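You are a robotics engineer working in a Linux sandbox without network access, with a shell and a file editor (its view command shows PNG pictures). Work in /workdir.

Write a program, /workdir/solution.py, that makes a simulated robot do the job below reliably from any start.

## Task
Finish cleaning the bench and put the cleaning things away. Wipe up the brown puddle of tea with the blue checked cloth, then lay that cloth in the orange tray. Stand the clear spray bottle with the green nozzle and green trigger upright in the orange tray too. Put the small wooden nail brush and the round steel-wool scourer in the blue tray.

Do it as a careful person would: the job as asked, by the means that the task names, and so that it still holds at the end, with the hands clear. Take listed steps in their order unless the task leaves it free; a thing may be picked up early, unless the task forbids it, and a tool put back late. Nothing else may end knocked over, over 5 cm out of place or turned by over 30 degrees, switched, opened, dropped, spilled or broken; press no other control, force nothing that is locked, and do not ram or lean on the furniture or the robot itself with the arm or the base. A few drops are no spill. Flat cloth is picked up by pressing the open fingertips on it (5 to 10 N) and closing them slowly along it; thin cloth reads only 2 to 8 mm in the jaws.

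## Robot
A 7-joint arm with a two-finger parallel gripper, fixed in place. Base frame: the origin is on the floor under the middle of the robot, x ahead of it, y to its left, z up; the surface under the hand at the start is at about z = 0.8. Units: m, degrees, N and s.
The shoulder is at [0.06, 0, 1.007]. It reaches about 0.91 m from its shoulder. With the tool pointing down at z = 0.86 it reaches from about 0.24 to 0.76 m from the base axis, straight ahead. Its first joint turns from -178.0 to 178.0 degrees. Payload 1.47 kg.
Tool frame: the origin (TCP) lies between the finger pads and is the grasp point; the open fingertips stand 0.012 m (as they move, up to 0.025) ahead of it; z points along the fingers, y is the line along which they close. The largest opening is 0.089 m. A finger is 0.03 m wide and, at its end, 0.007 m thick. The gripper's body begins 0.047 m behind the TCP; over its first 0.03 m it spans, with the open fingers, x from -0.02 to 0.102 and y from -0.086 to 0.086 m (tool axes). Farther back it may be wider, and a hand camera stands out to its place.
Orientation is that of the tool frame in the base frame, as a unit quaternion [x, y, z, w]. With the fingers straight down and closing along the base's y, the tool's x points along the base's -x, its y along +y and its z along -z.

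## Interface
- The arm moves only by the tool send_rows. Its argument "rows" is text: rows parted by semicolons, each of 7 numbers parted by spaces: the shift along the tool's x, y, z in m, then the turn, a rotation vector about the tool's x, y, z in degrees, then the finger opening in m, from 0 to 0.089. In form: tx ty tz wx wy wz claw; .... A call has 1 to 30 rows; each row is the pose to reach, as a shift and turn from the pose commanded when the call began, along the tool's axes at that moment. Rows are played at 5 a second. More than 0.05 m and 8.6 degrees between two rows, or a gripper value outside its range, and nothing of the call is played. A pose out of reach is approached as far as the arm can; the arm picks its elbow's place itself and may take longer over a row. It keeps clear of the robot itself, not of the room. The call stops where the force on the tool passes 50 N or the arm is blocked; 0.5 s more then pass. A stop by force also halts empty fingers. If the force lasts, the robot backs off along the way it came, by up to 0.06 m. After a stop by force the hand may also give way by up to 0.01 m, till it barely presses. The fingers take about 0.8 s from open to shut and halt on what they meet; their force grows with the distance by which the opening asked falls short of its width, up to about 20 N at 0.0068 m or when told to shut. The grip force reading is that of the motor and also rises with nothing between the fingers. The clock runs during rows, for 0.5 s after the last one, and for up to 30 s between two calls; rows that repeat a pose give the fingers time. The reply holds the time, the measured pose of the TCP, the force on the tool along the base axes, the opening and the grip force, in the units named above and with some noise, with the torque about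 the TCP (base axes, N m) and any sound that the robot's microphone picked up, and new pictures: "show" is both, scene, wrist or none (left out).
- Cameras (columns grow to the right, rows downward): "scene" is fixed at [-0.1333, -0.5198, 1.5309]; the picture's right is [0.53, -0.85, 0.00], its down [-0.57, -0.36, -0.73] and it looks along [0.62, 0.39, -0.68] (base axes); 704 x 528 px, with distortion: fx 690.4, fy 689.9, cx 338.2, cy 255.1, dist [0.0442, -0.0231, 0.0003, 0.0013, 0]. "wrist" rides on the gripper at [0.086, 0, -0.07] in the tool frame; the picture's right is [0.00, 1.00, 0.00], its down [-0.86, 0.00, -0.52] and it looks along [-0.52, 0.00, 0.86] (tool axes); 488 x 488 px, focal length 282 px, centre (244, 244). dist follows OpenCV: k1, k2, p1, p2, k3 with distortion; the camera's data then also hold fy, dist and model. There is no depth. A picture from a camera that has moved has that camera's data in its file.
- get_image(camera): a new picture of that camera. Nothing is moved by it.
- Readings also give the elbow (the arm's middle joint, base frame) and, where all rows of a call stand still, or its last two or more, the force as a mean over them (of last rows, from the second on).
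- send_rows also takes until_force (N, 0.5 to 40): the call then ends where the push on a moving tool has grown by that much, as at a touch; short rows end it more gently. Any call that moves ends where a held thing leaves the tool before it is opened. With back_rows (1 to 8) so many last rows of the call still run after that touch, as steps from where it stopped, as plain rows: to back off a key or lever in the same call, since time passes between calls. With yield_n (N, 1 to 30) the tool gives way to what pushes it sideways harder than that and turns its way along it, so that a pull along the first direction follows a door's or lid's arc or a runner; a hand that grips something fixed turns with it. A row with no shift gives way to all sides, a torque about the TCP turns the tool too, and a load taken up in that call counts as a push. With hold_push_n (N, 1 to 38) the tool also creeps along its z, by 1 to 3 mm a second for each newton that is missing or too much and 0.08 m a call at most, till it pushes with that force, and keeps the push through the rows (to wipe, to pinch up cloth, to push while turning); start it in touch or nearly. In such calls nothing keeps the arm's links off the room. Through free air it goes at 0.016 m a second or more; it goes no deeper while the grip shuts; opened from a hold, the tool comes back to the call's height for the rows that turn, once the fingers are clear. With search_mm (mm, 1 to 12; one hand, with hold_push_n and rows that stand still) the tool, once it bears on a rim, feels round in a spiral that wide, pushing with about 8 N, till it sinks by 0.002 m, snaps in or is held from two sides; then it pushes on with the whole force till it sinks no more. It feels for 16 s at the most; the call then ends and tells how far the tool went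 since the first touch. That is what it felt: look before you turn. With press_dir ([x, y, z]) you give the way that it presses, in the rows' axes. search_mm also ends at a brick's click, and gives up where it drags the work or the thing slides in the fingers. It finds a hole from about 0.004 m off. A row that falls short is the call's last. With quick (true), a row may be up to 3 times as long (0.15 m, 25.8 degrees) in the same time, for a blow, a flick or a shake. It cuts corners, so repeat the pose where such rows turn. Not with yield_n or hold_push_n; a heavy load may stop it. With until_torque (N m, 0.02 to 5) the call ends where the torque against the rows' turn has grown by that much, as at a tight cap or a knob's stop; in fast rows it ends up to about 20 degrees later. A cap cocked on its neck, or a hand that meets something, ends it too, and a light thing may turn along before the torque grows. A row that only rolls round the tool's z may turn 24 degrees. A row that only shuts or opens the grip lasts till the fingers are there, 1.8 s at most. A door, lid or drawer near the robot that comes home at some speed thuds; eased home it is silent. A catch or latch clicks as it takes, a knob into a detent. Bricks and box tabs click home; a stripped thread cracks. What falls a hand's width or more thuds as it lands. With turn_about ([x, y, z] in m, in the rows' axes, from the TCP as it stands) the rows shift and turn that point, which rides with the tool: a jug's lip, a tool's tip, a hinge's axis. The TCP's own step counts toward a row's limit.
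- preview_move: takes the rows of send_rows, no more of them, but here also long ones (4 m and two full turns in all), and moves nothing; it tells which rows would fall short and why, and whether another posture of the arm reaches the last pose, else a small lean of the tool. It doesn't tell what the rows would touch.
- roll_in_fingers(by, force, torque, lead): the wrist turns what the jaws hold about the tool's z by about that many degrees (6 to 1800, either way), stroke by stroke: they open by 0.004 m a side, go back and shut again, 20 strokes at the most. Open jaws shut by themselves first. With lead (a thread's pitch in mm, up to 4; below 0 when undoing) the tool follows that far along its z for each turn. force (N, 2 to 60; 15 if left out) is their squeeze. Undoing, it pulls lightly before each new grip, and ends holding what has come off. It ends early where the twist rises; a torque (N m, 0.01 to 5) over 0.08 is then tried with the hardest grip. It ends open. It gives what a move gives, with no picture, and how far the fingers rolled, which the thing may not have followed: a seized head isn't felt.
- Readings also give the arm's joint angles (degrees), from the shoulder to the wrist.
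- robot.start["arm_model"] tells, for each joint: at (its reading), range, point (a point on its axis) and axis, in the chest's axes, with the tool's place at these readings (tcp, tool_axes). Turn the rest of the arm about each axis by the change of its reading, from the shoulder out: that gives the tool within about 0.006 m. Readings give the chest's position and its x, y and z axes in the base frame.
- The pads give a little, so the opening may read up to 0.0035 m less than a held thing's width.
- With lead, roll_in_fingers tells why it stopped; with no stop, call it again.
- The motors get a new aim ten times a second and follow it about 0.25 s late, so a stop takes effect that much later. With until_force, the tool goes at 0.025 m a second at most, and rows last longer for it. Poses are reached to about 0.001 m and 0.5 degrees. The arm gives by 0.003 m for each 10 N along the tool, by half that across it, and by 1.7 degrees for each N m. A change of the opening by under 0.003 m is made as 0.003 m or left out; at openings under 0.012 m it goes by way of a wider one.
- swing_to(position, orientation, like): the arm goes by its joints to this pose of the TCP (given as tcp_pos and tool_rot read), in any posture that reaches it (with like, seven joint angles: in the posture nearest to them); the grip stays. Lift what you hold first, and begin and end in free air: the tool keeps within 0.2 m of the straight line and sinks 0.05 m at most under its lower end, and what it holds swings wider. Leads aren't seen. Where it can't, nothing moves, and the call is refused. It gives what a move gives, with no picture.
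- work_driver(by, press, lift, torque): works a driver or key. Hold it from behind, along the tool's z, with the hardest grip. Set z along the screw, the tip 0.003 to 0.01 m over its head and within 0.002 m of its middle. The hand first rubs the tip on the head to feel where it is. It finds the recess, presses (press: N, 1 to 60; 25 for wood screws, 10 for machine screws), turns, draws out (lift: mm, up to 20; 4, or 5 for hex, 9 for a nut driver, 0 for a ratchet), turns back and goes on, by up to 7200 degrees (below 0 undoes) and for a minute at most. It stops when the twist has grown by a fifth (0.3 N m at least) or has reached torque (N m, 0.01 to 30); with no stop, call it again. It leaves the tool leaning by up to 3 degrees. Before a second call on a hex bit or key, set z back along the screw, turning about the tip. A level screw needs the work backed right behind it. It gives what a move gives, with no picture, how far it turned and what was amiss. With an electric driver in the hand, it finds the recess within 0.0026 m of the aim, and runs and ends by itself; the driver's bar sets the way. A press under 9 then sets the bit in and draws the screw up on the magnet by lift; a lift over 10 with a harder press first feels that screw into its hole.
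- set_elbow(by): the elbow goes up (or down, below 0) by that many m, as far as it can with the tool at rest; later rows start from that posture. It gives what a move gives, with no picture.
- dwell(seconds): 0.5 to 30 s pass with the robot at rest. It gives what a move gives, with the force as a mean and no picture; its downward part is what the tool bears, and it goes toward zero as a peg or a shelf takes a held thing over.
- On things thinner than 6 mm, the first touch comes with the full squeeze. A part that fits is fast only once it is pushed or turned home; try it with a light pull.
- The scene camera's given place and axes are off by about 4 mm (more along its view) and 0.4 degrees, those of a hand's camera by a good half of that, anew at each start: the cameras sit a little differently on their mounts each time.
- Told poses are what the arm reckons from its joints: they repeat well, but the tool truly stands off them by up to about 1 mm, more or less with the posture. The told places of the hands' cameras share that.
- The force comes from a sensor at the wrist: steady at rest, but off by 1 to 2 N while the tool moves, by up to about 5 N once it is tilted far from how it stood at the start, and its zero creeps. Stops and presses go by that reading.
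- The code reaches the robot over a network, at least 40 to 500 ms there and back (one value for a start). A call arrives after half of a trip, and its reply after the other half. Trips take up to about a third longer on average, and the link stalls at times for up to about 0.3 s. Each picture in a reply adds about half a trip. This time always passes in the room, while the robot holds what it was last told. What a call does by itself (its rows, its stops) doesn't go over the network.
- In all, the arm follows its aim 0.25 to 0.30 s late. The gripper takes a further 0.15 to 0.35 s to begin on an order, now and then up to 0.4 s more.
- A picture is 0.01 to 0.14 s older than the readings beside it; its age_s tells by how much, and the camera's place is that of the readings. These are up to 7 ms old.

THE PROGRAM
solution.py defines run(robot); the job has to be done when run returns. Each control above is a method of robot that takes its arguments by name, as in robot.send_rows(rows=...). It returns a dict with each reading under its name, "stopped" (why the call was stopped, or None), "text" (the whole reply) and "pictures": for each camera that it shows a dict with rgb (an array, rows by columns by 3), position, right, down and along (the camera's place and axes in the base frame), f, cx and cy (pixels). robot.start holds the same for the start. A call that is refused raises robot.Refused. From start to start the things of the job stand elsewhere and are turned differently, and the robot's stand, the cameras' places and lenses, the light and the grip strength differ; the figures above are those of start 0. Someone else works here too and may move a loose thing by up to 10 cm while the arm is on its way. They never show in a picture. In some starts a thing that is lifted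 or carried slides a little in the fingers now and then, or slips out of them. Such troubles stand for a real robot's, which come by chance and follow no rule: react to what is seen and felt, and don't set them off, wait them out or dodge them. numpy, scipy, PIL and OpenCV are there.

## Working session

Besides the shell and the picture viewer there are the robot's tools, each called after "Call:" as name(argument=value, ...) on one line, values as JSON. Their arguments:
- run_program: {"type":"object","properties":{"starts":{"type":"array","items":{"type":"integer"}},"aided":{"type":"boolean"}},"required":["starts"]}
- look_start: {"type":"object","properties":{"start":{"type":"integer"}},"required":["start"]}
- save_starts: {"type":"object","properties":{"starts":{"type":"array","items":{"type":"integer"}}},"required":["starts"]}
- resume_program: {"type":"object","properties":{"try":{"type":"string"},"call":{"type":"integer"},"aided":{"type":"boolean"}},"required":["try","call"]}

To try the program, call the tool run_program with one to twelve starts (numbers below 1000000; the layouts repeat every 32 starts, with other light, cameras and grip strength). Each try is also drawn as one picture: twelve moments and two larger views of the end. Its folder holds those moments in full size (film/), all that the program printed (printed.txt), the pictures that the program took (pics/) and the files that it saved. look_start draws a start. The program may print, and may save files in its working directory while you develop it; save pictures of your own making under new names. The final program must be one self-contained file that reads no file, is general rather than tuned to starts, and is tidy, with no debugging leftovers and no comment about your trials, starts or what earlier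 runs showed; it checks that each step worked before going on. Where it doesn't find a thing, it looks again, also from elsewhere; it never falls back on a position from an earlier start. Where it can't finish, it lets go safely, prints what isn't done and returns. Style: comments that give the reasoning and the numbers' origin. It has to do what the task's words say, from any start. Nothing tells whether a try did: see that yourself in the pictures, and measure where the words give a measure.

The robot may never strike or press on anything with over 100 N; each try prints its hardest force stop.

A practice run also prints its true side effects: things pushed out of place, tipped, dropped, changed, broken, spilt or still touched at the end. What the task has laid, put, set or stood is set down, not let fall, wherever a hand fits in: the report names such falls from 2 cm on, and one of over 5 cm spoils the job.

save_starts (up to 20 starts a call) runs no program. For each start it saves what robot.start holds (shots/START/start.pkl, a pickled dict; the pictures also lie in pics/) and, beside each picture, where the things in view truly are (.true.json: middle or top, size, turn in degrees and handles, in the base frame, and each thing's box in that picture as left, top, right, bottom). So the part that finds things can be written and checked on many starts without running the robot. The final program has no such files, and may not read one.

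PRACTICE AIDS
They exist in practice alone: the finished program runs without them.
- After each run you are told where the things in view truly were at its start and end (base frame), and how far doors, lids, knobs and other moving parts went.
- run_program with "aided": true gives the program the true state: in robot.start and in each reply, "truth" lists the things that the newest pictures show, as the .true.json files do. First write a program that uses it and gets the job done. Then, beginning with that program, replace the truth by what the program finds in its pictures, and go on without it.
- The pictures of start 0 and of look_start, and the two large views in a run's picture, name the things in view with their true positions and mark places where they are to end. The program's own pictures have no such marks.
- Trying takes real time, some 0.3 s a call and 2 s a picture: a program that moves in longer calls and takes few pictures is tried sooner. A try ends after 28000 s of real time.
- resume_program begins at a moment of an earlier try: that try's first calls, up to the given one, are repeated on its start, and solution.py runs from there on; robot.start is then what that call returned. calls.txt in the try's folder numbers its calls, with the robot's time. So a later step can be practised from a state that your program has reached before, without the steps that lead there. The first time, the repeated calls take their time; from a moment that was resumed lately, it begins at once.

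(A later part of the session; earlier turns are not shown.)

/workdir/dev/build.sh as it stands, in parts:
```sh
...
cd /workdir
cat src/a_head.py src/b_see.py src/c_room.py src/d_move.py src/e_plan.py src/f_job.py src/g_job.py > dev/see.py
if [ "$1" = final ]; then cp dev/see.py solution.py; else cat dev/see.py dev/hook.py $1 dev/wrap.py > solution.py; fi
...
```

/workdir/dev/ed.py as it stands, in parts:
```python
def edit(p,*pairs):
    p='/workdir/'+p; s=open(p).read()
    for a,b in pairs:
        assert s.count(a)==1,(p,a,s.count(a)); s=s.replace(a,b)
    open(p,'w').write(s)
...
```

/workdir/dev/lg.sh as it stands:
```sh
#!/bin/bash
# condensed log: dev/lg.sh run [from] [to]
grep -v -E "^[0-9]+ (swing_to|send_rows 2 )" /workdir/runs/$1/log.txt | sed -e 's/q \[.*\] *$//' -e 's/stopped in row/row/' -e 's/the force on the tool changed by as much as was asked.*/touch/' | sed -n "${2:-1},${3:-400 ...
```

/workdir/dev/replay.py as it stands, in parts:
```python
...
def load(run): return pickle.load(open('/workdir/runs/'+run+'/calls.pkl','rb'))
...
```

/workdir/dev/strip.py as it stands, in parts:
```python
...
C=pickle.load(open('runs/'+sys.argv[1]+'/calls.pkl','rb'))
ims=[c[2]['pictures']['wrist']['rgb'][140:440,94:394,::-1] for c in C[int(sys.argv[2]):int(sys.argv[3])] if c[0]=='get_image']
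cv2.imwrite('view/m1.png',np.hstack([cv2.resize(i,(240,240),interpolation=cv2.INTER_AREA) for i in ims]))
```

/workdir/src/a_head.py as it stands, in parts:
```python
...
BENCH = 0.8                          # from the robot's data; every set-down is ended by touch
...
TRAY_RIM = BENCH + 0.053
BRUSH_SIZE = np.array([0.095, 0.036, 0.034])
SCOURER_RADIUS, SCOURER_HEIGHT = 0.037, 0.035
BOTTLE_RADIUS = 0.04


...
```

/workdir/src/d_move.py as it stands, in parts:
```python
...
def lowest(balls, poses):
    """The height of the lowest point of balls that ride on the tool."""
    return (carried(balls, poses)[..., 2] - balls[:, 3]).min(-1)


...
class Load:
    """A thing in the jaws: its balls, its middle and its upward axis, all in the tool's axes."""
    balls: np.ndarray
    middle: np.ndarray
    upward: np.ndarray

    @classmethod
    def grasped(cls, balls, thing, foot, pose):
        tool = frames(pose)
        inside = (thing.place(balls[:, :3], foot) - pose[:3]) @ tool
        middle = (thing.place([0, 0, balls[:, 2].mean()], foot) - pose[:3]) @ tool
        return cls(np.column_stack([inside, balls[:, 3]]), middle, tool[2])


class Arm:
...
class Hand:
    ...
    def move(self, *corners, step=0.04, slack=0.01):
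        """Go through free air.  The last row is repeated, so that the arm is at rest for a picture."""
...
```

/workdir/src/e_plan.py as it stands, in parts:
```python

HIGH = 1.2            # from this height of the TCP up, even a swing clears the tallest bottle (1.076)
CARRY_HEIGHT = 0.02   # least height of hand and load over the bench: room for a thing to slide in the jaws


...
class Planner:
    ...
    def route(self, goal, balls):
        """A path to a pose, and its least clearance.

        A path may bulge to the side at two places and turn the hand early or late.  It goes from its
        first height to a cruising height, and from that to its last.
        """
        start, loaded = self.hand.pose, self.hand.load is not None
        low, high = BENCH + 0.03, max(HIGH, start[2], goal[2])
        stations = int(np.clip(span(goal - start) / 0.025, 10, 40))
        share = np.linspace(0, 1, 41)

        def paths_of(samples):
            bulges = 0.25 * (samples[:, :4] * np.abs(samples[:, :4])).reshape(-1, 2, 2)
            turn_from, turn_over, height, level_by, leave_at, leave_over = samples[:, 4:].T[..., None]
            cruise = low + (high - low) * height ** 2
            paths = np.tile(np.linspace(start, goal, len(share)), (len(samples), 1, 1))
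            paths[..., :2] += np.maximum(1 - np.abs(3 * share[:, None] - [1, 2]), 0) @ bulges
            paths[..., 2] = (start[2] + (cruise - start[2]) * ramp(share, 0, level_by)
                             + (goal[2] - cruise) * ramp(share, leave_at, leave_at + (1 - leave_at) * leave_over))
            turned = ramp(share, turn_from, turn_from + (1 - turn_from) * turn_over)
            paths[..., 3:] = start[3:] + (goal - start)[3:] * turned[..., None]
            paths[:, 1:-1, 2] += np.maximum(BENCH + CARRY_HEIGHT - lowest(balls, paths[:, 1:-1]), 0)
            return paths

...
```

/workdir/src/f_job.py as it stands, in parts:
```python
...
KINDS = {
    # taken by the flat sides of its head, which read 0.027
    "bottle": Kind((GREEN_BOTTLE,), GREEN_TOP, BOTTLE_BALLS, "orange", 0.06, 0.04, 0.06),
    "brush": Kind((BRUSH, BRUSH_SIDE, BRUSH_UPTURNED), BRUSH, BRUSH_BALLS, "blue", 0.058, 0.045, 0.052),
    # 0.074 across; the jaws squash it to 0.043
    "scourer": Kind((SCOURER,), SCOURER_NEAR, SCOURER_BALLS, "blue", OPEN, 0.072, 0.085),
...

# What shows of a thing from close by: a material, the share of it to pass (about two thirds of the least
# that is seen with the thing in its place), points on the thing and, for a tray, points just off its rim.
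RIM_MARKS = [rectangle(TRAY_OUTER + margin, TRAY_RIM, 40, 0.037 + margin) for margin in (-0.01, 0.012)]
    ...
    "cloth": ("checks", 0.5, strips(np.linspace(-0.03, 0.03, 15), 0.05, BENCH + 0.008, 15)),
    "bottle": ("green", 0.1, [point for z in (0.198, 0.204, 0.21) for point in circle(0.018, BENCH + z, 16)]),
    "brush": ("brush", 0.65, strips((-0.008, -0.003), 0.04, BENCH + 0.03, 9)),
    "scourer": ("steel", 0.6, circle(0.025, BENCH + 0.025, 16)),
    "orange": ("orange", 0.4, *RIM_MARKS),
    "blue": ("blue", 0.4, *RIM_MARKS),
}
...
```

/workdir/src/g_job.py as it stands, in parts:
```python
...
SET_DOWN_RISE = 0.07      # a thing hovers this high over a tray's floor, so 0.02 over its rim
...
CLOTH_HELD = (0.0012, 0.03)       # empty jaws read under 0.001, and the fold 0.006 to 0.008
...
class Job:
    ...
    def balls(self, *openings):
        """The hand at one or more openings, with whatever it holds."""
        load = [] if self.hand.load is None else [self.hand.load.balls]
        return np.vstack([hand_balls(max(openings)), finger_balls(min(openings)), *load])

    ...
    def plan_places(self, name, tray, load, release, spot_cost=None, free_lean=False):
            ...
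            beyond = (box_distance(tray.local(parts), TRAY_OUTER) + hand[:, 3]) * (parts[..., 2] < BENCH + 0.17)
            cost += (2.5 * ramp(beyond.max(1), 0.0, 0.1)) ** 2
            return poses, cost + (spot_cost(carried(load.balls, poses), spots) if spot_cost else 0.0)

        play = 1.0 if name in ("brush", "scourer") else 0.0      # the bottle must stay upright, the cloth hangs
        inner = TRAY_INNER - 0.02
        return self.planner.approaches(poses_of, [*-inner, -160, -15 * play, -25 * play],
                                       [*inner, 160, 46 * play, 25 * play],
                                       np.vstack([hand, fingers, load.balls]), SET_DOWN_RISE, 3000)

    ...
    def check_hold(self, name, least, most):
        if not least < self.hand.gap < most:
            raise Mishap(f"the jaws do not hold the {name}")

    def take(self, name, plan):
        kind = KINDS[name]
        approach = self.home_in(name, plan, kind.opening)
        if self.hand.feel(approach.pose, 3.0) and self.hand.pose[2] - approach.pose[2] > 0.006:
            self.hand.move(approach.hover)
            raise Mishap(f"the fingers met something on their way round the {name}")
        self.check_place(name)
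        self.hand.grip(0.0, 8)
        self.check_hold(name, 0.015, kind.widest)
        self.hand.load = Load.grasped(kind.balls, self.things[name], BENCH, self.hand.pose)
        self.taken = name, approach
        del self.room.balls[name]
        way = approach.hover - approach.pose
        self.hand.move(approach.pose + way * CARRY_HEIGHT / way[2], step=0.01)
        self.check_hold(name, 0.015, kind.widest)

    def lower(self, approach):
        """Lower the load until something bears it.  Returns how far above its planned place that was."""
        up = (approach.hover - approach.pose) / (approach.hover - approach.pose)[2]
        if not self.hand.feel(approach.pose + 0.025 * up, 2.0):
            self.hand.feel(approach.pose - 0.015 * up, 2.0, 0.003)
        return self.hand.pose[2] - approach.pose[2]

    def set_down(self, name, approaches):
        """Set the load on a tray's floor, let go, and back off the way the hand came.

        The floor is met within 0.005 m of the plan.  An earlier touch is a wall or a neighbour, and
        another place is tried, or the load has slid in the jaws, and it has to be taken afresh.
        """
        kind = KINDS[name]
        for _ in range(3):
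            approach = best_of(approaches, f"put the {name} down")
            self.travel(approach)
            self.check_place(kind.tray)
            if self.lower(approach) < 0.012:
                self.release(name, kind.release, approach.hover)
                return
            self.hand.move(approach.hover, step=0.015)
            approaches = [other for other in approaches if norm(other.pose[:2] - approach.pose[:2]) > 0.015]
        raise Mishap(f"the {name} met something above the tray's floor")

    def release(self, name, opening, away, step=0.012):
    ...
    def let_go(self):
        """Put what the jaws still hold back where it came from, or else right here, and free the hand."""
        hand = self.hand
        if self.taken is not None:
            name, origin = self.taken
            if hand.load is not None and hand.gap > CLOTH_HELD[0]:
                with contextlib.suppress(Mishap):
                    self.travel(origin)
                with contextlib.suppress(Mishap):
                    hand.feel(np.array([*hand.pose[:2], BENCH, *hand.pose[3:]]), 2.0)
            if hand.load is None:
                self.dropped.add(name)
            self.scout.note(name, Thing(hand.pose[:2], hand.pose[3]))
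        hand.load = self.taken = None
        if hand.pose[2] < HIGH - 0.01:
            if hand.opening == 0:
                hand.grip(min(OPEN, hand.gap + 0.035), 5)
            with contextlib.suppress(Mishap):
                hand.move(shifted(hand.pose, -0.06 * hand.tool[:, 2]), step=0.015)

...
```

```bash
cd /workdir; dev/lg.sh 024_start53 | awk '/== put_away brush/{f=1} f' | head -64 | cut -c1-170; echo ------; dev/lg.sh 024_start39 | awk '/== take scourer/{f=1} f' | head -45 | cut -c1-170
```

```text
== put_away brush
121 image wrist
  > find brush Thing(0.434 0.368 y15 s1.00) 0.1s
124 image wrist
127 image wrist
  > find blue Thing(0.535 0.598 y34 s0.89) 0.1s
  > approaches  App([  0.585   0.57    0.837 119.443  16.235 -15.846] hov[0.584 0.565 0.907] cost 2.48 clear 0.012) 6.1s
  > approaches  App([ 0.59   0.646  0.834 79.58  44.852  0.902] hov[0.588 0.636 0.904] cost 6.63 clear 0.005) 7.5s
== take brush
130 image wrist
  > find brush Thing(0.434 0.368 y15 s1.00) 0.1s
  > approaches  App([ 0.429  0.366  0.832 15.349 26.298  0.123] hov[0.394 0.356 0.912] cost 0.61 clear 0.052) 2.5s
  > route  n15 z 400 379 358 338 317 297 276 256 235 214 194 173 153 132 112 clear 0.057 0.0s
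131 send_rows 16  t 298.4 p [0.3942, 0.3552, 0.9108] F [-0.1, -0.2, 0.0] gap 0.0581 
132 image wrist
  > home_in brush App([ 0.429  0.364  0.832 15.349 26.298  0.123] hov[0.395 0.355 0.912] cost 0.61 clear 0.052) 2.7s
134 send_rows 18 {'until_force': 3.0} t 304.5 p [0.4293, 0.3642, 0.8313] F [-0.2, -0.2, 0.1] gap 0.0581 
135 image wrist
  > share brush 1.0 0.0s
  > is_in_place brush True 0.0s
136 send_rows 11  t 309.0 p [0.4293, 0.364, 0.8316] F [-0.2, -0.2, 0.1] gap 0.0359 
137 send_rows 4  t 310.6 p [0.421, 0.362, 0.8516] F [0.1, 0.5, 0.2] gap 0.0359 
  > approaches  App([  0.559   0.558   0.838 115.491  29.081  -5.341] hov[0.56  0.555 0.908] cost 6.80 clear 0.005) 7.3s
== set_down brush
  > route  n18 z 66 83 97 106 111 111 110 110 109 clear 0.009 1.9s
138 send_rows 28  t 326.2 p [0.5549, 0.4896, 0.9103] F [-0.7, -0.4, -0.6] gap 0.0359 
139 send_rows 6  t 328.4 p [0.5601, 0.5555, 0.9077] F [-0.7, -0.4, -0.5] gap 0.0359 
140 image wrist
  > share blue 0.9439056246888404 0.0s
  > is_in_place blue True 0.0s
141 send_rows 9 {'until_force': 2.0} t 331.6 p [0.5601, 0.5567, 0.8624] F [-1.0, -0.6, -0.5] gap 0.0359 
142 send_rows 14 {'until_force': 2.0} t 333.1 p [0.5596, 0.5573, 0.8585] F [-1.0, -0.5, 0.8] gap 0.0359 q [11, 76, 71, 57, -46, 61, -57] STOP row 4: touch
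  > lower  0.020567189780137163 0.0s
143 send_rows 5  t 334.9 p [0.5601, 0.5557, 0.908] F [-0.8, -0.4, -0.5] gap 0.0359 
  > route  n10 z 108 108 108 108 108 108 108 108 108 109 clear 0.013 1.1s
144 send_rows 11  t 339.0 p [0.5697, 0.5661, 0.9087] F [-0.9, -0.4, -0.4] gap 0.0359 
145 image wrist
  > share blue 0.9258070725661057 0.0s
  > is_in_place blue True 0.0s
146 send_rows 10 {'until_force': 2.0} t 342.2 p [0.5685, 0.5713, 0.8629] F [-0.9, -0.2, -0.6] gap 0.0359 
147 send_rows 14 {'until_force': 2.0} t 343.7 p [0.5683, 0.5713, 0.8591] F [-1.1, -0.6, 0.2] gap 0.0359 q [14, 76, 69, 54, -46, 58, -61] STOP row 4: touch
  > lower  0.020440146811217197 0.0s
148 send_rows 5  t 345.5 p [0.5696, 0.5663, 0.9088] F [-0.7, -0.7, -0.5] gap 0.0359 
  > route  n10 z 108 107 107 107 107 108 108 109 109 109 clear 0.009 1.1s
149 send_rows 24  t 352.4 p [0.5774, 0.6146, 0.9082] F [-0.8, -0.4, -0.8] gap 0.0359 
150 image wrist
  > share blue 0.9007168540471717 0.0s
  > is_in_place blue True 0.0s
151 send_rows 10 {'until_force': 2.0} t 355.7 p [0.5782, 0.6284, 0.8646] F [-1.1, -0.6, -0.4] gap 0.0359 
152 send_rows 14 {'until_force': 2.0} t 357.2 p [0.5782, 0.6295, 0.8597] F [-1.2, -0.6, 0.5] gap 0.0359 q [27, 76, 55, 43, -41, 49, -1] STOP row 4: touch
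  > lower  0.0205761411434201 0.0s
153 send_rows 5  t 359.0 p [0.5766, 0.6146, 0.9095] F [-0.7, -0.5, -0.5] gap 0.0359 
!! MISHAP put_away brush the brush met something above the tray's floor
== let_go 
  > route  n16 z 114 116 117 118 118 118 115 112 clear 0.012 1.7s
154 send_rows 23  t 366.1 p [0.3944, 0.3541, 0.9104] F [-0.4, 0.1, -0.5] gap 0.0359 
155 send_rows 23 {'until_force': 2.0} t 369.3 p [0.3948, 0.3546, 0.8597] F [-0.3, 0.0, -0.6] gap 0.0359 q [-10, 7, 58, 138, -54, 24, 79] STOP row 12: touch
156 send_rows 8  t 373.1 p [0.3948, 0.3547, 0.8599] F [-0.3, -0.1, -0.3] gap 0.0707 
157 send_rows 5  t 374.9 p [0.3686, 0.3476, 0.9143] F [-0.3, -0.2, 0.1] gap 0.0707 
== put_away brush
  > route  n14 z 135 155 176 196 216 237 257 278 298 318 339 359 380 400 clear 0.060 0.0s
158 send_rows 15  t 378.8 p [0.3696, 0.3471, 1.2] F [-0.7, -0.3, 0.0] gap 0.0707 
161 image wrist
  > find brush Thing(0.402 0.361 y15 s1.00) 0.1s
------
== take scourer
159 image wrist
  > find scourer Thing(0.728 -0.347 y0 s1.00) 0.0s
  > approaches  App([   0.723   -0.349    0.833 -146.815  -23.464    3.602] hov[ 0.694 -0.362  0.913] cost 2.51 clear 0.013) 1.5s
  > route  n24 z 393 324 301 279 256 234 180 116 clear 0.026 1.2s
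160 send_rows 28  t 387.9 p [0.5956, -0.2877, 1.0658] F [0.2, -0.1, 0.2] gap 0.0889 
161 send_rows 24  t 393.8 p [0.6944, -0.3611, 0.9128] F [-0.5, 0.3, 0.5] gap 0.0889 
162 image wrist
  > home_in scourer App([   0.716   -0.351    0.833 -146.815  -23.464    3.602] hov[ 0.687 -0.364  0.913] cost 2.51 clear 0.013) 2.7s
164 send_rows 18 {'until_force': 3.0} t 400.3 p [0.7171, -0.3502, 0.8324] F [-0.4, -0.1, 0.2] gap 0.0889 
165 image wrist
  > share steel 0.7567793130874634 0.0s
  > is_in_place scourer True 0.0s
166 send_rows 11  t 406.5 p [0.7174, -0.3509, 0.8356] F [0.1, 0.6, 4.0] gap 0.0436 
167 send_rows 3  t 408.0 p [0.7084, -0.3537, 0.8494] F [-0.4, 0.0, -0.2] gap 0.0436 
  > approaches  App([  0.727  -0.028   0.845 -40.072 -12.455  14.156] hov[ 0.727 -0.045  0.915] cost 0.92 clear 0.015) 6.7s
== set_down scourer
  > route  n21 z 56 56 56 57 60 65 70 88 103 115 115 clear 0.010 1.6s
168 send_rows 28  t 422.8 p [0.5426, -0.2088, 0.8737] F [0.1, 0.1, -0.3] gap 0.0436 
169 send_rows 9  t 425.5 p [0.7276, -0.0458, 0.9142] F [0.0, 0.0, -0.2] gap 0.0436 
170 image wrist
  > share blue 0.3668544444632023 0.0s
  > is_in_place blue False 0.0s
!! MISHAP put_away scourer the blue tray is no longer where it was
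== let_go 
  > route  n21 z 112 106 101 94 92 91 90 89 96 107 113 clear 0.012 1.5s
171 send_rows 28  t 434.2 p [0.5577, -0.2414, 0.8906] F [-0.3, 0.2, -0.1] gap 0.0436 
172 send_rows 11  t 437.4 p [0.6871, -0.3638, 0.9108] F [-0.5, 0.1, -0.2] gap 0.0436 
173 send_rows 23 {'until_force': 2.0} t 441.9 p [0.6874, -0.3645, 0.836] F [-0.6, 0.3, 1.1] gap 0.0436 q [-31, 52, -7, 66, 32, 54, 95] STOP row 18: touch
174 send_rows 8  t 445.9 p [0.6873, -0.3644, 0.8359] F [-0.2, 0.1, 0.4] gap 0.0788 
175 send_rows 5  t 447.8 p [0.6659, -0.3745, 0.8914] F [-0.5, 0.1, 0.6] gap 0.0788 
== put_away scourer
  > route  n25 z 101 134 209 242 268 295 322 348 400 clear 0.019 1.0s
176 send_rows 28  t 455.4 p [0.5387, -0.2899, 1.1075] F [-0.1, 0.2, -0.1] gap 0.0788 
177 send_rows 14  t 459.1 p [0.5021, -0.2732, 1.2003] F [0.0, 0.3, 0.1] gap 0.0788 
180 image wrist
  > find scourer Thing(0.700 -0.364 y0 s1.00) 0.0s
183 image wrist
186 image wrist
  > find blue Thing(0.764 0.011 y90 s0.82) 0.1s
  > approaches  App([ 0.723 -0.027  0.834 14.93  -0.554  0.033] hov[ 0.723 -0.027  0.904] cost 0.21 clear 0.019) 6.8s
== take scourer
189 image wrist
  > find scourer Thing(0.697 -0.365 y-0 s1.00) 0.0s
  > approaches  App([  0.694  -0.363   0.832 -29.981  16.378   1.464] hov[ 0.689 -0.361  0.912] cost 0.74 clear 0.017) 1.5s
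```

```bash
cd /workdir; cat dev/strip.py; cat > dev/pick.py <<'E'
# dev/pick.py run:call ... -> view/m1.png  (wrist pictures side by side)
import sys,pickle,numpy as np,cv2
ims=[]
for a in sys.argv[1:]:
    r,c=a.split(':'); calls=pickle.load(open(f'/workdir/runs/{r}/calls.pkl','rb'))
    p=calls[int(c)][2]['pictures']; im=np.ascontiguousarray(np.asarray((p.get('wrist') or p['scene'])['rgb'])[...,::-1]); im=cv2.resize(im,(round(im.shape[1]*488/im.shape[0]),488))
    cv2.putText(im,a,(5,15),0,0.5,(0,255,255),1); ims.append(im)
while len(ims)%3: ims.append(np.zeros_like(ims[-1]))
rows=[np.hstack(ims[i:i+3]) for i in range(0,len(ims),3)]; w=max(r.shape[1] for r in rows)
cv2.imwrite('/workdir/view/m1.png',np.vstack([np.pad(r,((0,0),(0,w-r.shape[1]),(0,0))) for r in rows]))
E
python dev/pick.py 024_start53:135 024_start53:140 024_start39:170 024_start60:103 024_start60:108 024_start44:$(grep -A8 "== set_down bottle" runs/024_start44/log.txt | grep "image" | head -1 | cut -d' ' -f1)
```

```text
import pickle,cv2,numpy as np,sys
C=pickle.load(open('runs/'+sys.argv[1]+'/calls.pkl','rb'))
ims=[c[2]['pictures']['wrist']['rgb'][140:440,94:394,::-1] for c in C[int(sys.argv[2]):int(sys.argv[3])] if c[0]=='get_image']
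cv2.imwrite('view/m1.png',np.hstack([cv2.resize(i,(240,240),interpolation=cv2.INTER_AREA) for i in ims]))
```

View /workdir/view/m1.png

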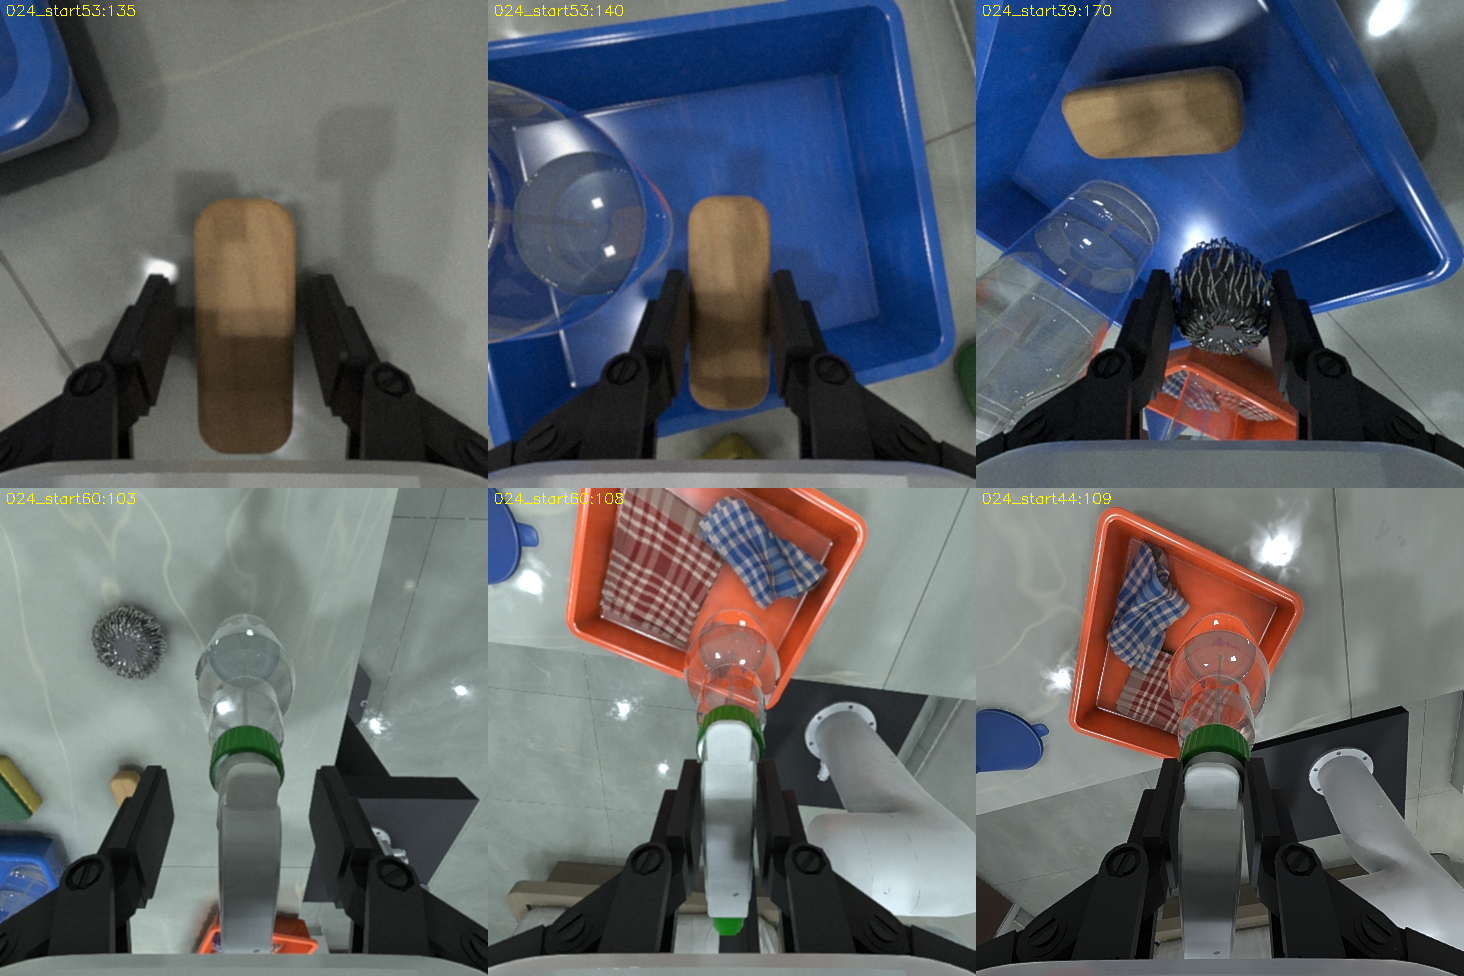

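```bash
cd /workdir; dev/lg.sh 023_start7 | awk '/== put_away brush/{f=1} f' | grep -v "image wrist" | head -34 | cut -c1-170; echo ------; dev/lg.sh 024_start40 | awk '/== take brush/{f=1} f' | grep -v "image wrist" | head -22 | cut -c1-170; grep -B1 "share brush 0.6" runs/024_start40/log.txt;  grep -B1 "share green 0.13" runs/024_*/log.txt
```

```text
== put_away brush
  > find brush Thing(0.573 -0.328 y-50 s1.00) 0.1s
  > find blue Thing(0.764 0.013 y90 s0.89) 0.0s
  > approaches  App([ 0.725 -0.021  0.834 13.167  4.709  0.445] hov[ 0.72  -0.023  0.904] cost 0.17 clear 0.021) 1.6s
  > approaches  App([ 0.794 -0.039  0.834 48.225 15.164 -1.624] hov[ 0.786 -0.047  0.904] cost 1.07 clear 0.021) 1.8s
== take brush
  > find brush Thing(0.573 -0.328 y-50 s1.00) 0.1s
  > approaches  App([  0.571  -0.326   0.831 -49.788  15.376   0.001] hov[ 0.565 -0.318  0.911] cost 0.02 clear 0.046) 0.8s
  > route  n14 z 398 376 354 332 310 288 266 244 221 199 177 155 133 111 clear 0.057 0.0s
130 send_rows 15  t 241.1 p [0.5643, -0.3156, 0.9101] F [0.1, -0.2, -0.3] gap 0.0576 
  > home_in brush App([  0.568  -0.326   0.831 -49.788  15.376   0.001] hov[ 0.562 -0.319  0.911] cost 0.02 clear 0.046) 0.9s
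133 send_rows 17 {'until_force': 3.0} t 246.4 p [0.5689, -0.3266, 0.8303] F [0.1, -0.3, -0.3] gap 0.0576 
== check_place brush
135 send_rows 11  t 250.2 p [0.569, -0.3264, 0.8307] F [-0.2, 0.0, -0.3] gap 0.0356 
136 send_rows 4  t 251.7 p [0.5668, -0.3238, 0.8503] F [0.1, -0.4, -1.1] gap 0.0356 
  > approaches  App([ 0.794 -0.045  0.835 48.793 15.466 -2.987] hov[ 0.789 -0.049  0.905] cost 0.87 clear 0.016) 1.8s
== set_down brush
  > route  n22 z 51 51 51 51 51 52 69 86 100 105 105 clear 0.014 0.8s
137 send_rows 28  t 260.5 p [0.6647, -0.0808, 0.904] F [-0.9, -0.5, -0.7] gap 0.0361 
138 send_rows 5  t 262.3 p [0.7883, -0.048, 0.9055] F [0.2, 0.1, -0.6] gap 0.0361 
  > tray_has_moved blue False 0.1s
140 send_rows 10 {'until_force': 2.0} t 265.2 p [0.7924, -0.0469, 0.8601] F [0.0, 0.2, -0.9] gap 0.0361 
141 send_rows 14 {'until_force': 2.0} t 266.5 p [0.7932, -0.0461, 0.8553] F [0.2, 0.0, 0.2] gap 0.0361 q [-20, 56, 26, 60, -12, 56, -50] STOP row 3: touch
  > lower  0.020062071105038326 0.0s
142 send_rows 5  t 268.4 p [0.7879, -0.05, 0.9051] F [0.0, 0.2, -0.8] gap 0.0361 
  > route  n10 z 105 105 105 106 106 106 106 106 106 106 clear 0.033 0.5s
143 send_rows 11  t 271.8 p [0.7916, -0.0371, 0.9056] F [0.1, 0.0, -0.5] gap 0.0361 
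  > tray_has_moved blue False 0.1s
145 send_rows 9 {'until_force': 2.0} t 274.4 p [0.7948, -0.0341, 0.8616] F [-0.1, 0.0, -0.4] gap 0.0361 
146 send_rows 14 {'until_force': 2.0} t 275.9 p [0.7955, -0.0328, 0.856] F [0.3, 0.1, -0.4] gap 0.0361 q [-20, 57, 27, 57, -10, 58, -53] STOP row 4: touch
  > lower  0.019913419996723802 0.0s
147 send_rows 9  t 278.5 p [0.7956, -0.0329, 0.8565] F [0.1, 0.0, 0.0] gap 0.0519 
148 send_rows 6  t 280.5 p [0.791, -0.0375, 0.9064] F [0.0, -0.1, 0.0] gap 0.0519 
== put_away brush
------
== take brush
  > find brush Thing(0.603 -0.154 y-73 s1.00) 0.1s
  > approaches  App([  0.601  -0.153   0.833 -73.4     8.535   6.931] hov[ 0.592 -0.147  0.913] cost 2.07 clear 0.006) 1.8s
  > route  n17 z 392 340 287 234 186 175 164 152 113 clear 0.016 0.8s
130 send_rows 28  t 264.1 p [0.5813, -0.1337, 0.9324] F [-0.2, 0.6, 0.3] gap 0.0584 
  > home_in brush App([  0.598  -0.152   0.833 -73.4     8.535   6.931] hov[ 0.589 -0.146  0.913] cost 2.07 clear 0.006) 2.8s
134 send_rows 17 {'until_force': 3.0} t 270.4 p [0.5979, -0.1528, 0.8334] F [-0.4, 0.4, 0.5] gap 0.0584 
  > share brush 0.6068664656745063 0.0s
  > is_in_place brush False 0.0s
!! MISHAP put_away brush the brush is no longer where it was
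== let_go 
136 send_rows 6  t 272.5 p [0.5879, -0.146, 0.8919] F [-0.3, 0.3, 0.4] gap 0.0584 
== put_away brush
  > route  n17 z 111 130 150 169 205 254 303 353 400 clear 0.037 0.7s
137 send_rows 25  t 278.8 p [0.5632, -0.1387, 1.1999] F [-0.2, 0.4, 0.2] gap 0.0584 
  > find brush Thing(0.581 -0.106 y-74 s1.00) 0.1s
  > find brush Thing(0.582 -0.106 y-74 s1.00) 0.0s
  > find blue Thing(0.761 0.012 y-90 s0.87) 0.0s
  > approaches  App([ 0.722 -0.025  0.834 14.413  3.935  1.235] hov[ 0.721 -0.026  0.904] cost 0.17 clear 0.021) 5.3s
  > approaches  App([ 0.797 -0.041  0.834 56.446 14.542 -4.211] hov[ 0.786 -0.05   0.904] cost 0.84 clear 0.019) 6.9s
== take brush
  > find brush Thing(0.582 -0.106 y-74 s1.00) 0.1s
135 image wrist
  > share brush 0.6068664656745063 0.0s
runs/024_start39/log.txt-104 image wrist
runs/024_start39/log.txt:  > share green 0.1313431958357493 0.0s
```

```bash
cd /workdir; cat > /tmp/g.py <<'E'
import re,glob
for d in sorted(glob.glob('runs/0[12]*_start*/log.txt')):
    cur=None; gaps=[]
    for l in open(d):
        m=re.match(r'== take (\w+)',l)
        if m: cur=m[1]; gaps=[]; seen=False
        g=re.search(r'send_rows (\d+) .* gap (\S+)',l)
        if cur and g:
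            if g[1]=='11' and not gaps and float(g[2])<0.05: gaps=[float(g[2])]
            elif gaps: gaps.append(float(g[2]))
        m=re.search(r'> lower  (\S+)',l)
        if cur and gaps and (m or 'left the tool' in l):
            e=float(m[1]) if m else 9
            if e>0.008 or max(gaps)-min(gaps)>0.0008: print(d[5:-8],cur,gaps,round(e,3))
            cur=None
E
python /tmp/g.py; grep -h "> lower" runs/*/log.txt | wc -l
```

```text
010_start1 brush [0.036, 0.036, 0.0109] 9
010_start1 brush [0.036, 0.0067] 9
010_start1 brush [0.036, 0.036, 0.0051] 9
011_start13 scourer [0.0424, 0.0424, 0.0284] 9
011_start13 scourer [0.0432, 0.0424, 0.0189] 9
011_start14 bottle [0.0268, 0.0185] 9
011_start5 scourer [0.0424, 0.0424, 0.0] 9
011_start6 brush [0.0355, 0.0148] 9
011_start6 brush [0.0355, 0.0355, 0.024] 9
011_start9 brush [0.0355, 0.0241] 9
017_start17 scourer [0.0425, 0.0415, 0.0408, 0.0408, 0.0408] 0.0
020_start6 brush [0.034, 0.034, 0.034, 0.034, 0.0381, 0.0381, 0.034, 0.0287] 9
023_start21 brush [0.0357, 0.0357, 0.0357, 0.0357] 0.035
023_start28 scourer [0.0433, 0.0422, 0.0422, 0.0422, 0.0422, 0.0422] 0.001
023_start29 scourer [0.0423, 0.0412, 0.0412, 0.0412, 0.0412] -0.0
023_start7 brush [0.0356, 0.0356, 0.0361, 0.0361, 0.0361, 0.0361] 0.02
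024_start40 scourer [0.0432, 0.0432, 0.0147] 9
024_start40 scourer [0.0439, 0.0423, 0.0428, 0.0428, 0.0428] -0.0
024_start41 scourer [0.0429, 0.0419, 0.0416, 0.0416, 0.0416] 0.001
024_start44 scourer [0.0424, 0.0421, 0.0408, 0.0408, 0.0408] 0.0
024_start53 brush [0.0359, 0.0359, 0.0359, 0.0359, 0.0359, 0.0359] 0.021
024_start60 bottle [0.0268, 0.024, 0.024, 0.024, 0.024, 0.024] 0.017
75
```

```bash
cd /workdir; cat > /tmp/e1.py <<'E'
import sys; sys.path.insert(0,'dev')
from ed import edit
edit('src/d_move.py',
('''    """A thing in the jaws: its balls, its middle and its upward axis, all in the tool's axes."""
    balls: np.ndarray
    middle: np.ndarray
    upward: np.ndarray
''','''    """A thing in the jaws: its balls, its middle and its upward axis, all in the tool's axes."""
    balls: np.ndarray
    middle: np.ndarray
    upward: np.ndarray
    slide: float = SLIDE      # how much lower it may hang without that being known

    @property
    def envelope(self):
        """Its balls, and the lowest of them once more where a slide would leave them."""
        height = self.balls[:, :3] @ self.upward
        bottom = self.balls[height < height.min() + 0.005]
        return np.vstack([self.balls, bottom - np.append(self.slide * self.upward, 0.0)])
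'''))
edit('src/a_head.py',
('''BRUSH_SIZE = np.array([0.095, 0.036, 0.034])
SCOURER_RADIUS, SCOURER_HEIGHT = 0.037, 0.035
BOTTLE_RADIUS = 0.04
''','''SCOURER_RADIUS = 0.037
BOTTLE_RADIUS = 0.04

SLIDE = 0.02                         # how far a thing sinks when it slides in the jaws
CARRY_HEIGHT = SLIDE + 0.005         # of a load over the bench: low, so that a slip is no long fall
'''))
edit('src/e_plan.py',
('''HIGH = 1.2            # from this height of the TCP up, even a swing clears the tallest bottle (1.076)
CARRY_HEIGHT = 0.02   # least height of hand and load over the bench: room for a thing to slide in the jaws
''','''HIGH = 1.2            # from this height of the TCP up, even a swing clears the tallest bottle (1.076)
'''),
('''        low, high = BENCH + 0.03, max(HIGH, start[2], goal[2])
''','''        low, high = BENCH + 0.03, max(HIGH, start[2], goal[2])
        floor = BENCH + CARRY_HEIGHT - SLIDE * loaded       # a load's balls already allow for a slide
'''),
('np.maximum(BENCH + CARRY_HEIGHT - lowest(balls, paths[:, 1:-1]), 0)','np.maximum(floor - lowest(balls, paths[:, 1:-1]), 0)'))
edit('src/f_job.py',
('''# What shows of a thing from close by: a material, the share of it to pass (about two thirds of the least
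# that is seen with the thing in its place), points on the thing and, for a tray, points just off its rim.''',
'''# What shows of a thing from close by: a material, the share of it to pass (midway between the shares with the
# thing in its place and 0.04 m off it), points on the thing and, for a tray, points just off its rim.'''),
('("green", 0.1,','("green", 0.07,'),('("brush", 0.65,','("brush", 0.8,'),('("orange", 0.4,','("orange", 0.25,'),('("blue", 0.4,','("blue", 0.25,'))
edit('src/g_job.py',
('[self.hand.load.balls]\n        return np.vstack','[self.hand.load.envelope]\n        return np.vstack'),
('np.vstack([hand, fingers, load.balls]), SET_DOWN_RISE','np.vstack([hand, fingers, load.envelope]), SET_DOWN_RISE'),
('''        way = approach.hover - approach.pose
        self.hand.move(approach.pose + way * CARRY_HEIGHT / way[2], step=0.01)
        self.check_hold(name, 0.015, kind.widest)
''','''        way, width = approach.hover - approach.pose, self.hand.gap
        self.hand.move(approach.pose + way * CARRY_HEIGHT / way[2], step=0.01)
        self.check_hold(name, width - 0.002, width + 0.002)       # a slide brings another width between the jaws
'''),
('''        The floor is met within 0.005 m of the plan.  An earlier touch is a wall or a neighbour, and
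        another place is tried, or the load has slid in the jaws, and it has to be taken afresh.
        """
        kind = KINDS[name]
''','''        The floor is met within 0.005 m of the plan, a flat cloth on it within 0.012.  After an earlier
        touch another place is tried: met just as early, it shows that the load has slid in the jaws
        and that this is the floor after all, not a wall or a neighbour.
        """
        kind, touches = KINDS[name], []
'''),
('''            if self.lower(approach) < 0.012:
                self.release(name, kind.release, approach.hover)
                return
''','''            early = self.lower(approach)
            if early < 0.012 or (early < SLIDE + 0.008 and any(abs(early - other) < 0.003 for other in touches)):
                self.release(name, kind.release, approach.hover)
                return
            touches.append(early)
'''),
('''            if hand.load is not None and hand.gap > CLOTH_HELD[0]:
''','''            if hand.load is not None and hand.gap > CLOTH_HELD[0]:
                hand.load.slide += SLIDE          # what went wrong may have been a first slide
'''))
E
python /tmp/e1.py && dev/build.sh && cat /tmp/p.py; ls dev/states; cat dev/replay.py
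```

```text
import sys,time; sys.path.insert(0,'dev')
import replay as R, see as M, numpy as np
np.set_printoptions(precision=3,suppress=True,linewidth=200)
for st in sys.argv[1:]:
    job=R.restore(M,'dev/states/%s.pkl'%st); job.room.balls.pop('brush',None); tray=job.things['blue']
    t=time.time(); sc=job.room_for_scourer(); A=job.rehearse('brush',sc); print(st,'%.1fs'%(time.time()-t),'tray',tray.xy,round(tray.yaw),'bottle',tray.local(job.room.balls['blue bottle'][8,:2]))
    for a in A[:3]: print('  brush',tray.local(a.pose),a.pose[3:],'cost %.2f clear %.3f'%(a.cost,a.clearance))
    a=A[0]; job.room.balls['brush']=M.standing(M.BRUSH_BALLS,M.Thing(a.pose[:2],a.pose[3]),M.TRAY_FLOOR)
    for a in job.rehearse('scourer')[:2]: print('  scour',tray.local(a.pose),a.pose[3:],'cost %.2f clear %.3f'%(a.cost,a.clearance))
023_start12_126.pkl
023_start21_152.pkl
023_start21_162.pkl
023_start28_125.pkl
023_start29_147.pkl
tray_023_start12.pkl
tray_023_start21.pkl
tray_023_start26.pkl
tray_023_start28.pkl
tray_023_start29.pkl
tray_023_start30.pkl
tray_023_start31.pkl
tray_023_start7.pkl
# replay(run, stop) re-runs the code in module M on recorded replies until call `stop`; returns job
import pickle,sys,numpy as np
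sys.path.insert(0,'/workdir/dev')
class Stop(Exception): pass
class Replay:
    class Refused(Exception): pass
    def __init__(s,C,stop): s.C=C; s.start=C[0][2]; s.n=0; s.stop=stop
    def __getattr__(s,name):
        def g(**kw):
            if s.n>=s.stop: raise Stop
            c=s.C[s.n+1]
            if c[0]!=name:
                if name=='swing_to': raise s.Refused('')
                raise RuntimeError('diverged at %d: %s vs %s'%(s.n+1,name,c[0]))
            s.n+=1; return c[2]
        return g
def load(run): return pickle.load(open('/workdir/runs/'+run+'/calls.pkl','rb'))
def replay(M,run,stop):
    r=Replay(load(run),stop); job=M.Job(r)
    try: job.do()
    except Stop: pass
    return job
def save(job,path):
    T=lambda t:dict(t.__dict__)
    pickle.dump(dict(start=job.hand.robot.start,reading=job.hand.reading,opening=job.hand.opening,load=job.hand.load and T(job.hand.load),things={k:T(v) for k,v in job.things.items()},
      balls=job.room.balls,field=job.room.field,corner=job.room.corner,spill=job.scout.spill,ahead=job.scout.ahead),open(path,'wb'))
def restore(M,path):
    s=pickle.load(open(path,'rb'))
    class R: start=s['start']
    job=M.Job(R); job.hand.reading=s['reading']; job.hand.opening=s['opening']; job.hand.load=s['load'] and M.Load(**s['load'])
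    for k,v in s['things'].items(): job.things[k]=M.Thing(**v)
    job.room.trays={k:job.things[k] for k in M.TRAYS}; job.room.balls=s['balls']; job.room.field=s['field']; job.room.corner=s['corner']; job.scout.spill=s['spill']; job.scout.ahead=s['ahead']
    return job
```

```bash
cd /workdir; python /tmp/p.py tray_023_start21 tray_023_start28 tray_023_start12 tray_023_start7
```

```text
Traceback (most recent call last):
  File "/tmp/p.py", line 5, in <module>
    job=R.restore(M,'dev/states/%s.pkl'%st); job.room.balls.pop('brush',None); tray=job.things['blue']
  File "/workdir/dev/replay.py", line 29, in restore
    class R: start=s['start']
  File "/workdir/dev/replay.py", line 29, in R
    class R: start=s['start']
                   ~^^^^^^^^^
TypeError: list indices must be integers or slices, not str
```

```bash
cd /workdir; python /tmp/p.py 023_start21_152 023_start28_125 023_start12_126 023_start29_147
```

```text
023_start21_152 14.8s tray [0.537 0.596] 35 bottle [-0.063  0.013]
  brush [ 0.073 -0.012] [115.622  35.827 -22.458] cost 8.14 clear 0.007
  brush [ 0.072 -0.013] [115.322  35.611 -22.311] cost 8.15 clear 0.007
  brush [0.055 0.003] [55.571 33.932 18.733] cost 8.20 clear 0.005
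  scour [-0.007 -0.058] [111.017  16.126  -5.491] cost 2.83 clear 0.005
  scour [-0.002 -0.059] [104.333  15.367  -5.33 ] cost 3.21 clear 0.004
023_start28_125 14.2s tray [ 0.733 -0.002] -4 bottle [-0.059  0.011]
  brush [0.059 0.028] [39.189 27.652 13.226] cost 3.21 clear 0.011
  brush [0.066 0.022] [52.895 29.738  4.947] cost 3.27 clear 0.007
  brush [0.058 0.023] [38.597 26.136 12.865] cost 3.32 clear 0.011
  scour [ 0.01  -0.052] [82.548  5.561 -0.453] cost 1.39 clear 0.007
  scour [ 0.016 -0.052] [86.917  3.08  -1.835] cost 1.68 clear 0.006
023_start12_126 14.4s tray [ 0.73  -0.011] -10 bottle [ 0.06  -0.011]
  brush [-0.053  0.038] [10.199  4.954  2.708] cost 1.00 clear 0.016
  brush [-0.034  0.04 ] [11.889  5.405  2.137] cost 1.02 clear 0.015
  brush [-0.031  0.04 ] [13.17   6.761  3.537] cost 1.06 clear 0.016
  scour [-0.044 -0.042] [58.495  4.068  0.89 ] cost 0.33 clear 0.018
  scour [-0.048 -0.043] [55.027  3.874  1.856] cost 0.39 clear 0.016
023_start29_147 14.3s tray [ 0.797 -0.059] 6 bottle [ 0.06  -0.012]
  brush [-0.056 -0.039] [-20.206  11.667  -0.182] cost 1.04 clear 0.016
  brush [-0.055 -0.036] [-21.777  13.078   0.732] cost 1.06 clear 0.017
  brush [-0.044 -0.039] [-23.734  11.368   1.206] cost 1.10 clear 0.015
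  scour [-0.037  0.039] [-72.886   5.961   1.445] cost 0.32 clear 0.020
  scour [-0.031  0.039] [-70.703   4.237   3.439] cost 0.38 clear 0.018
```

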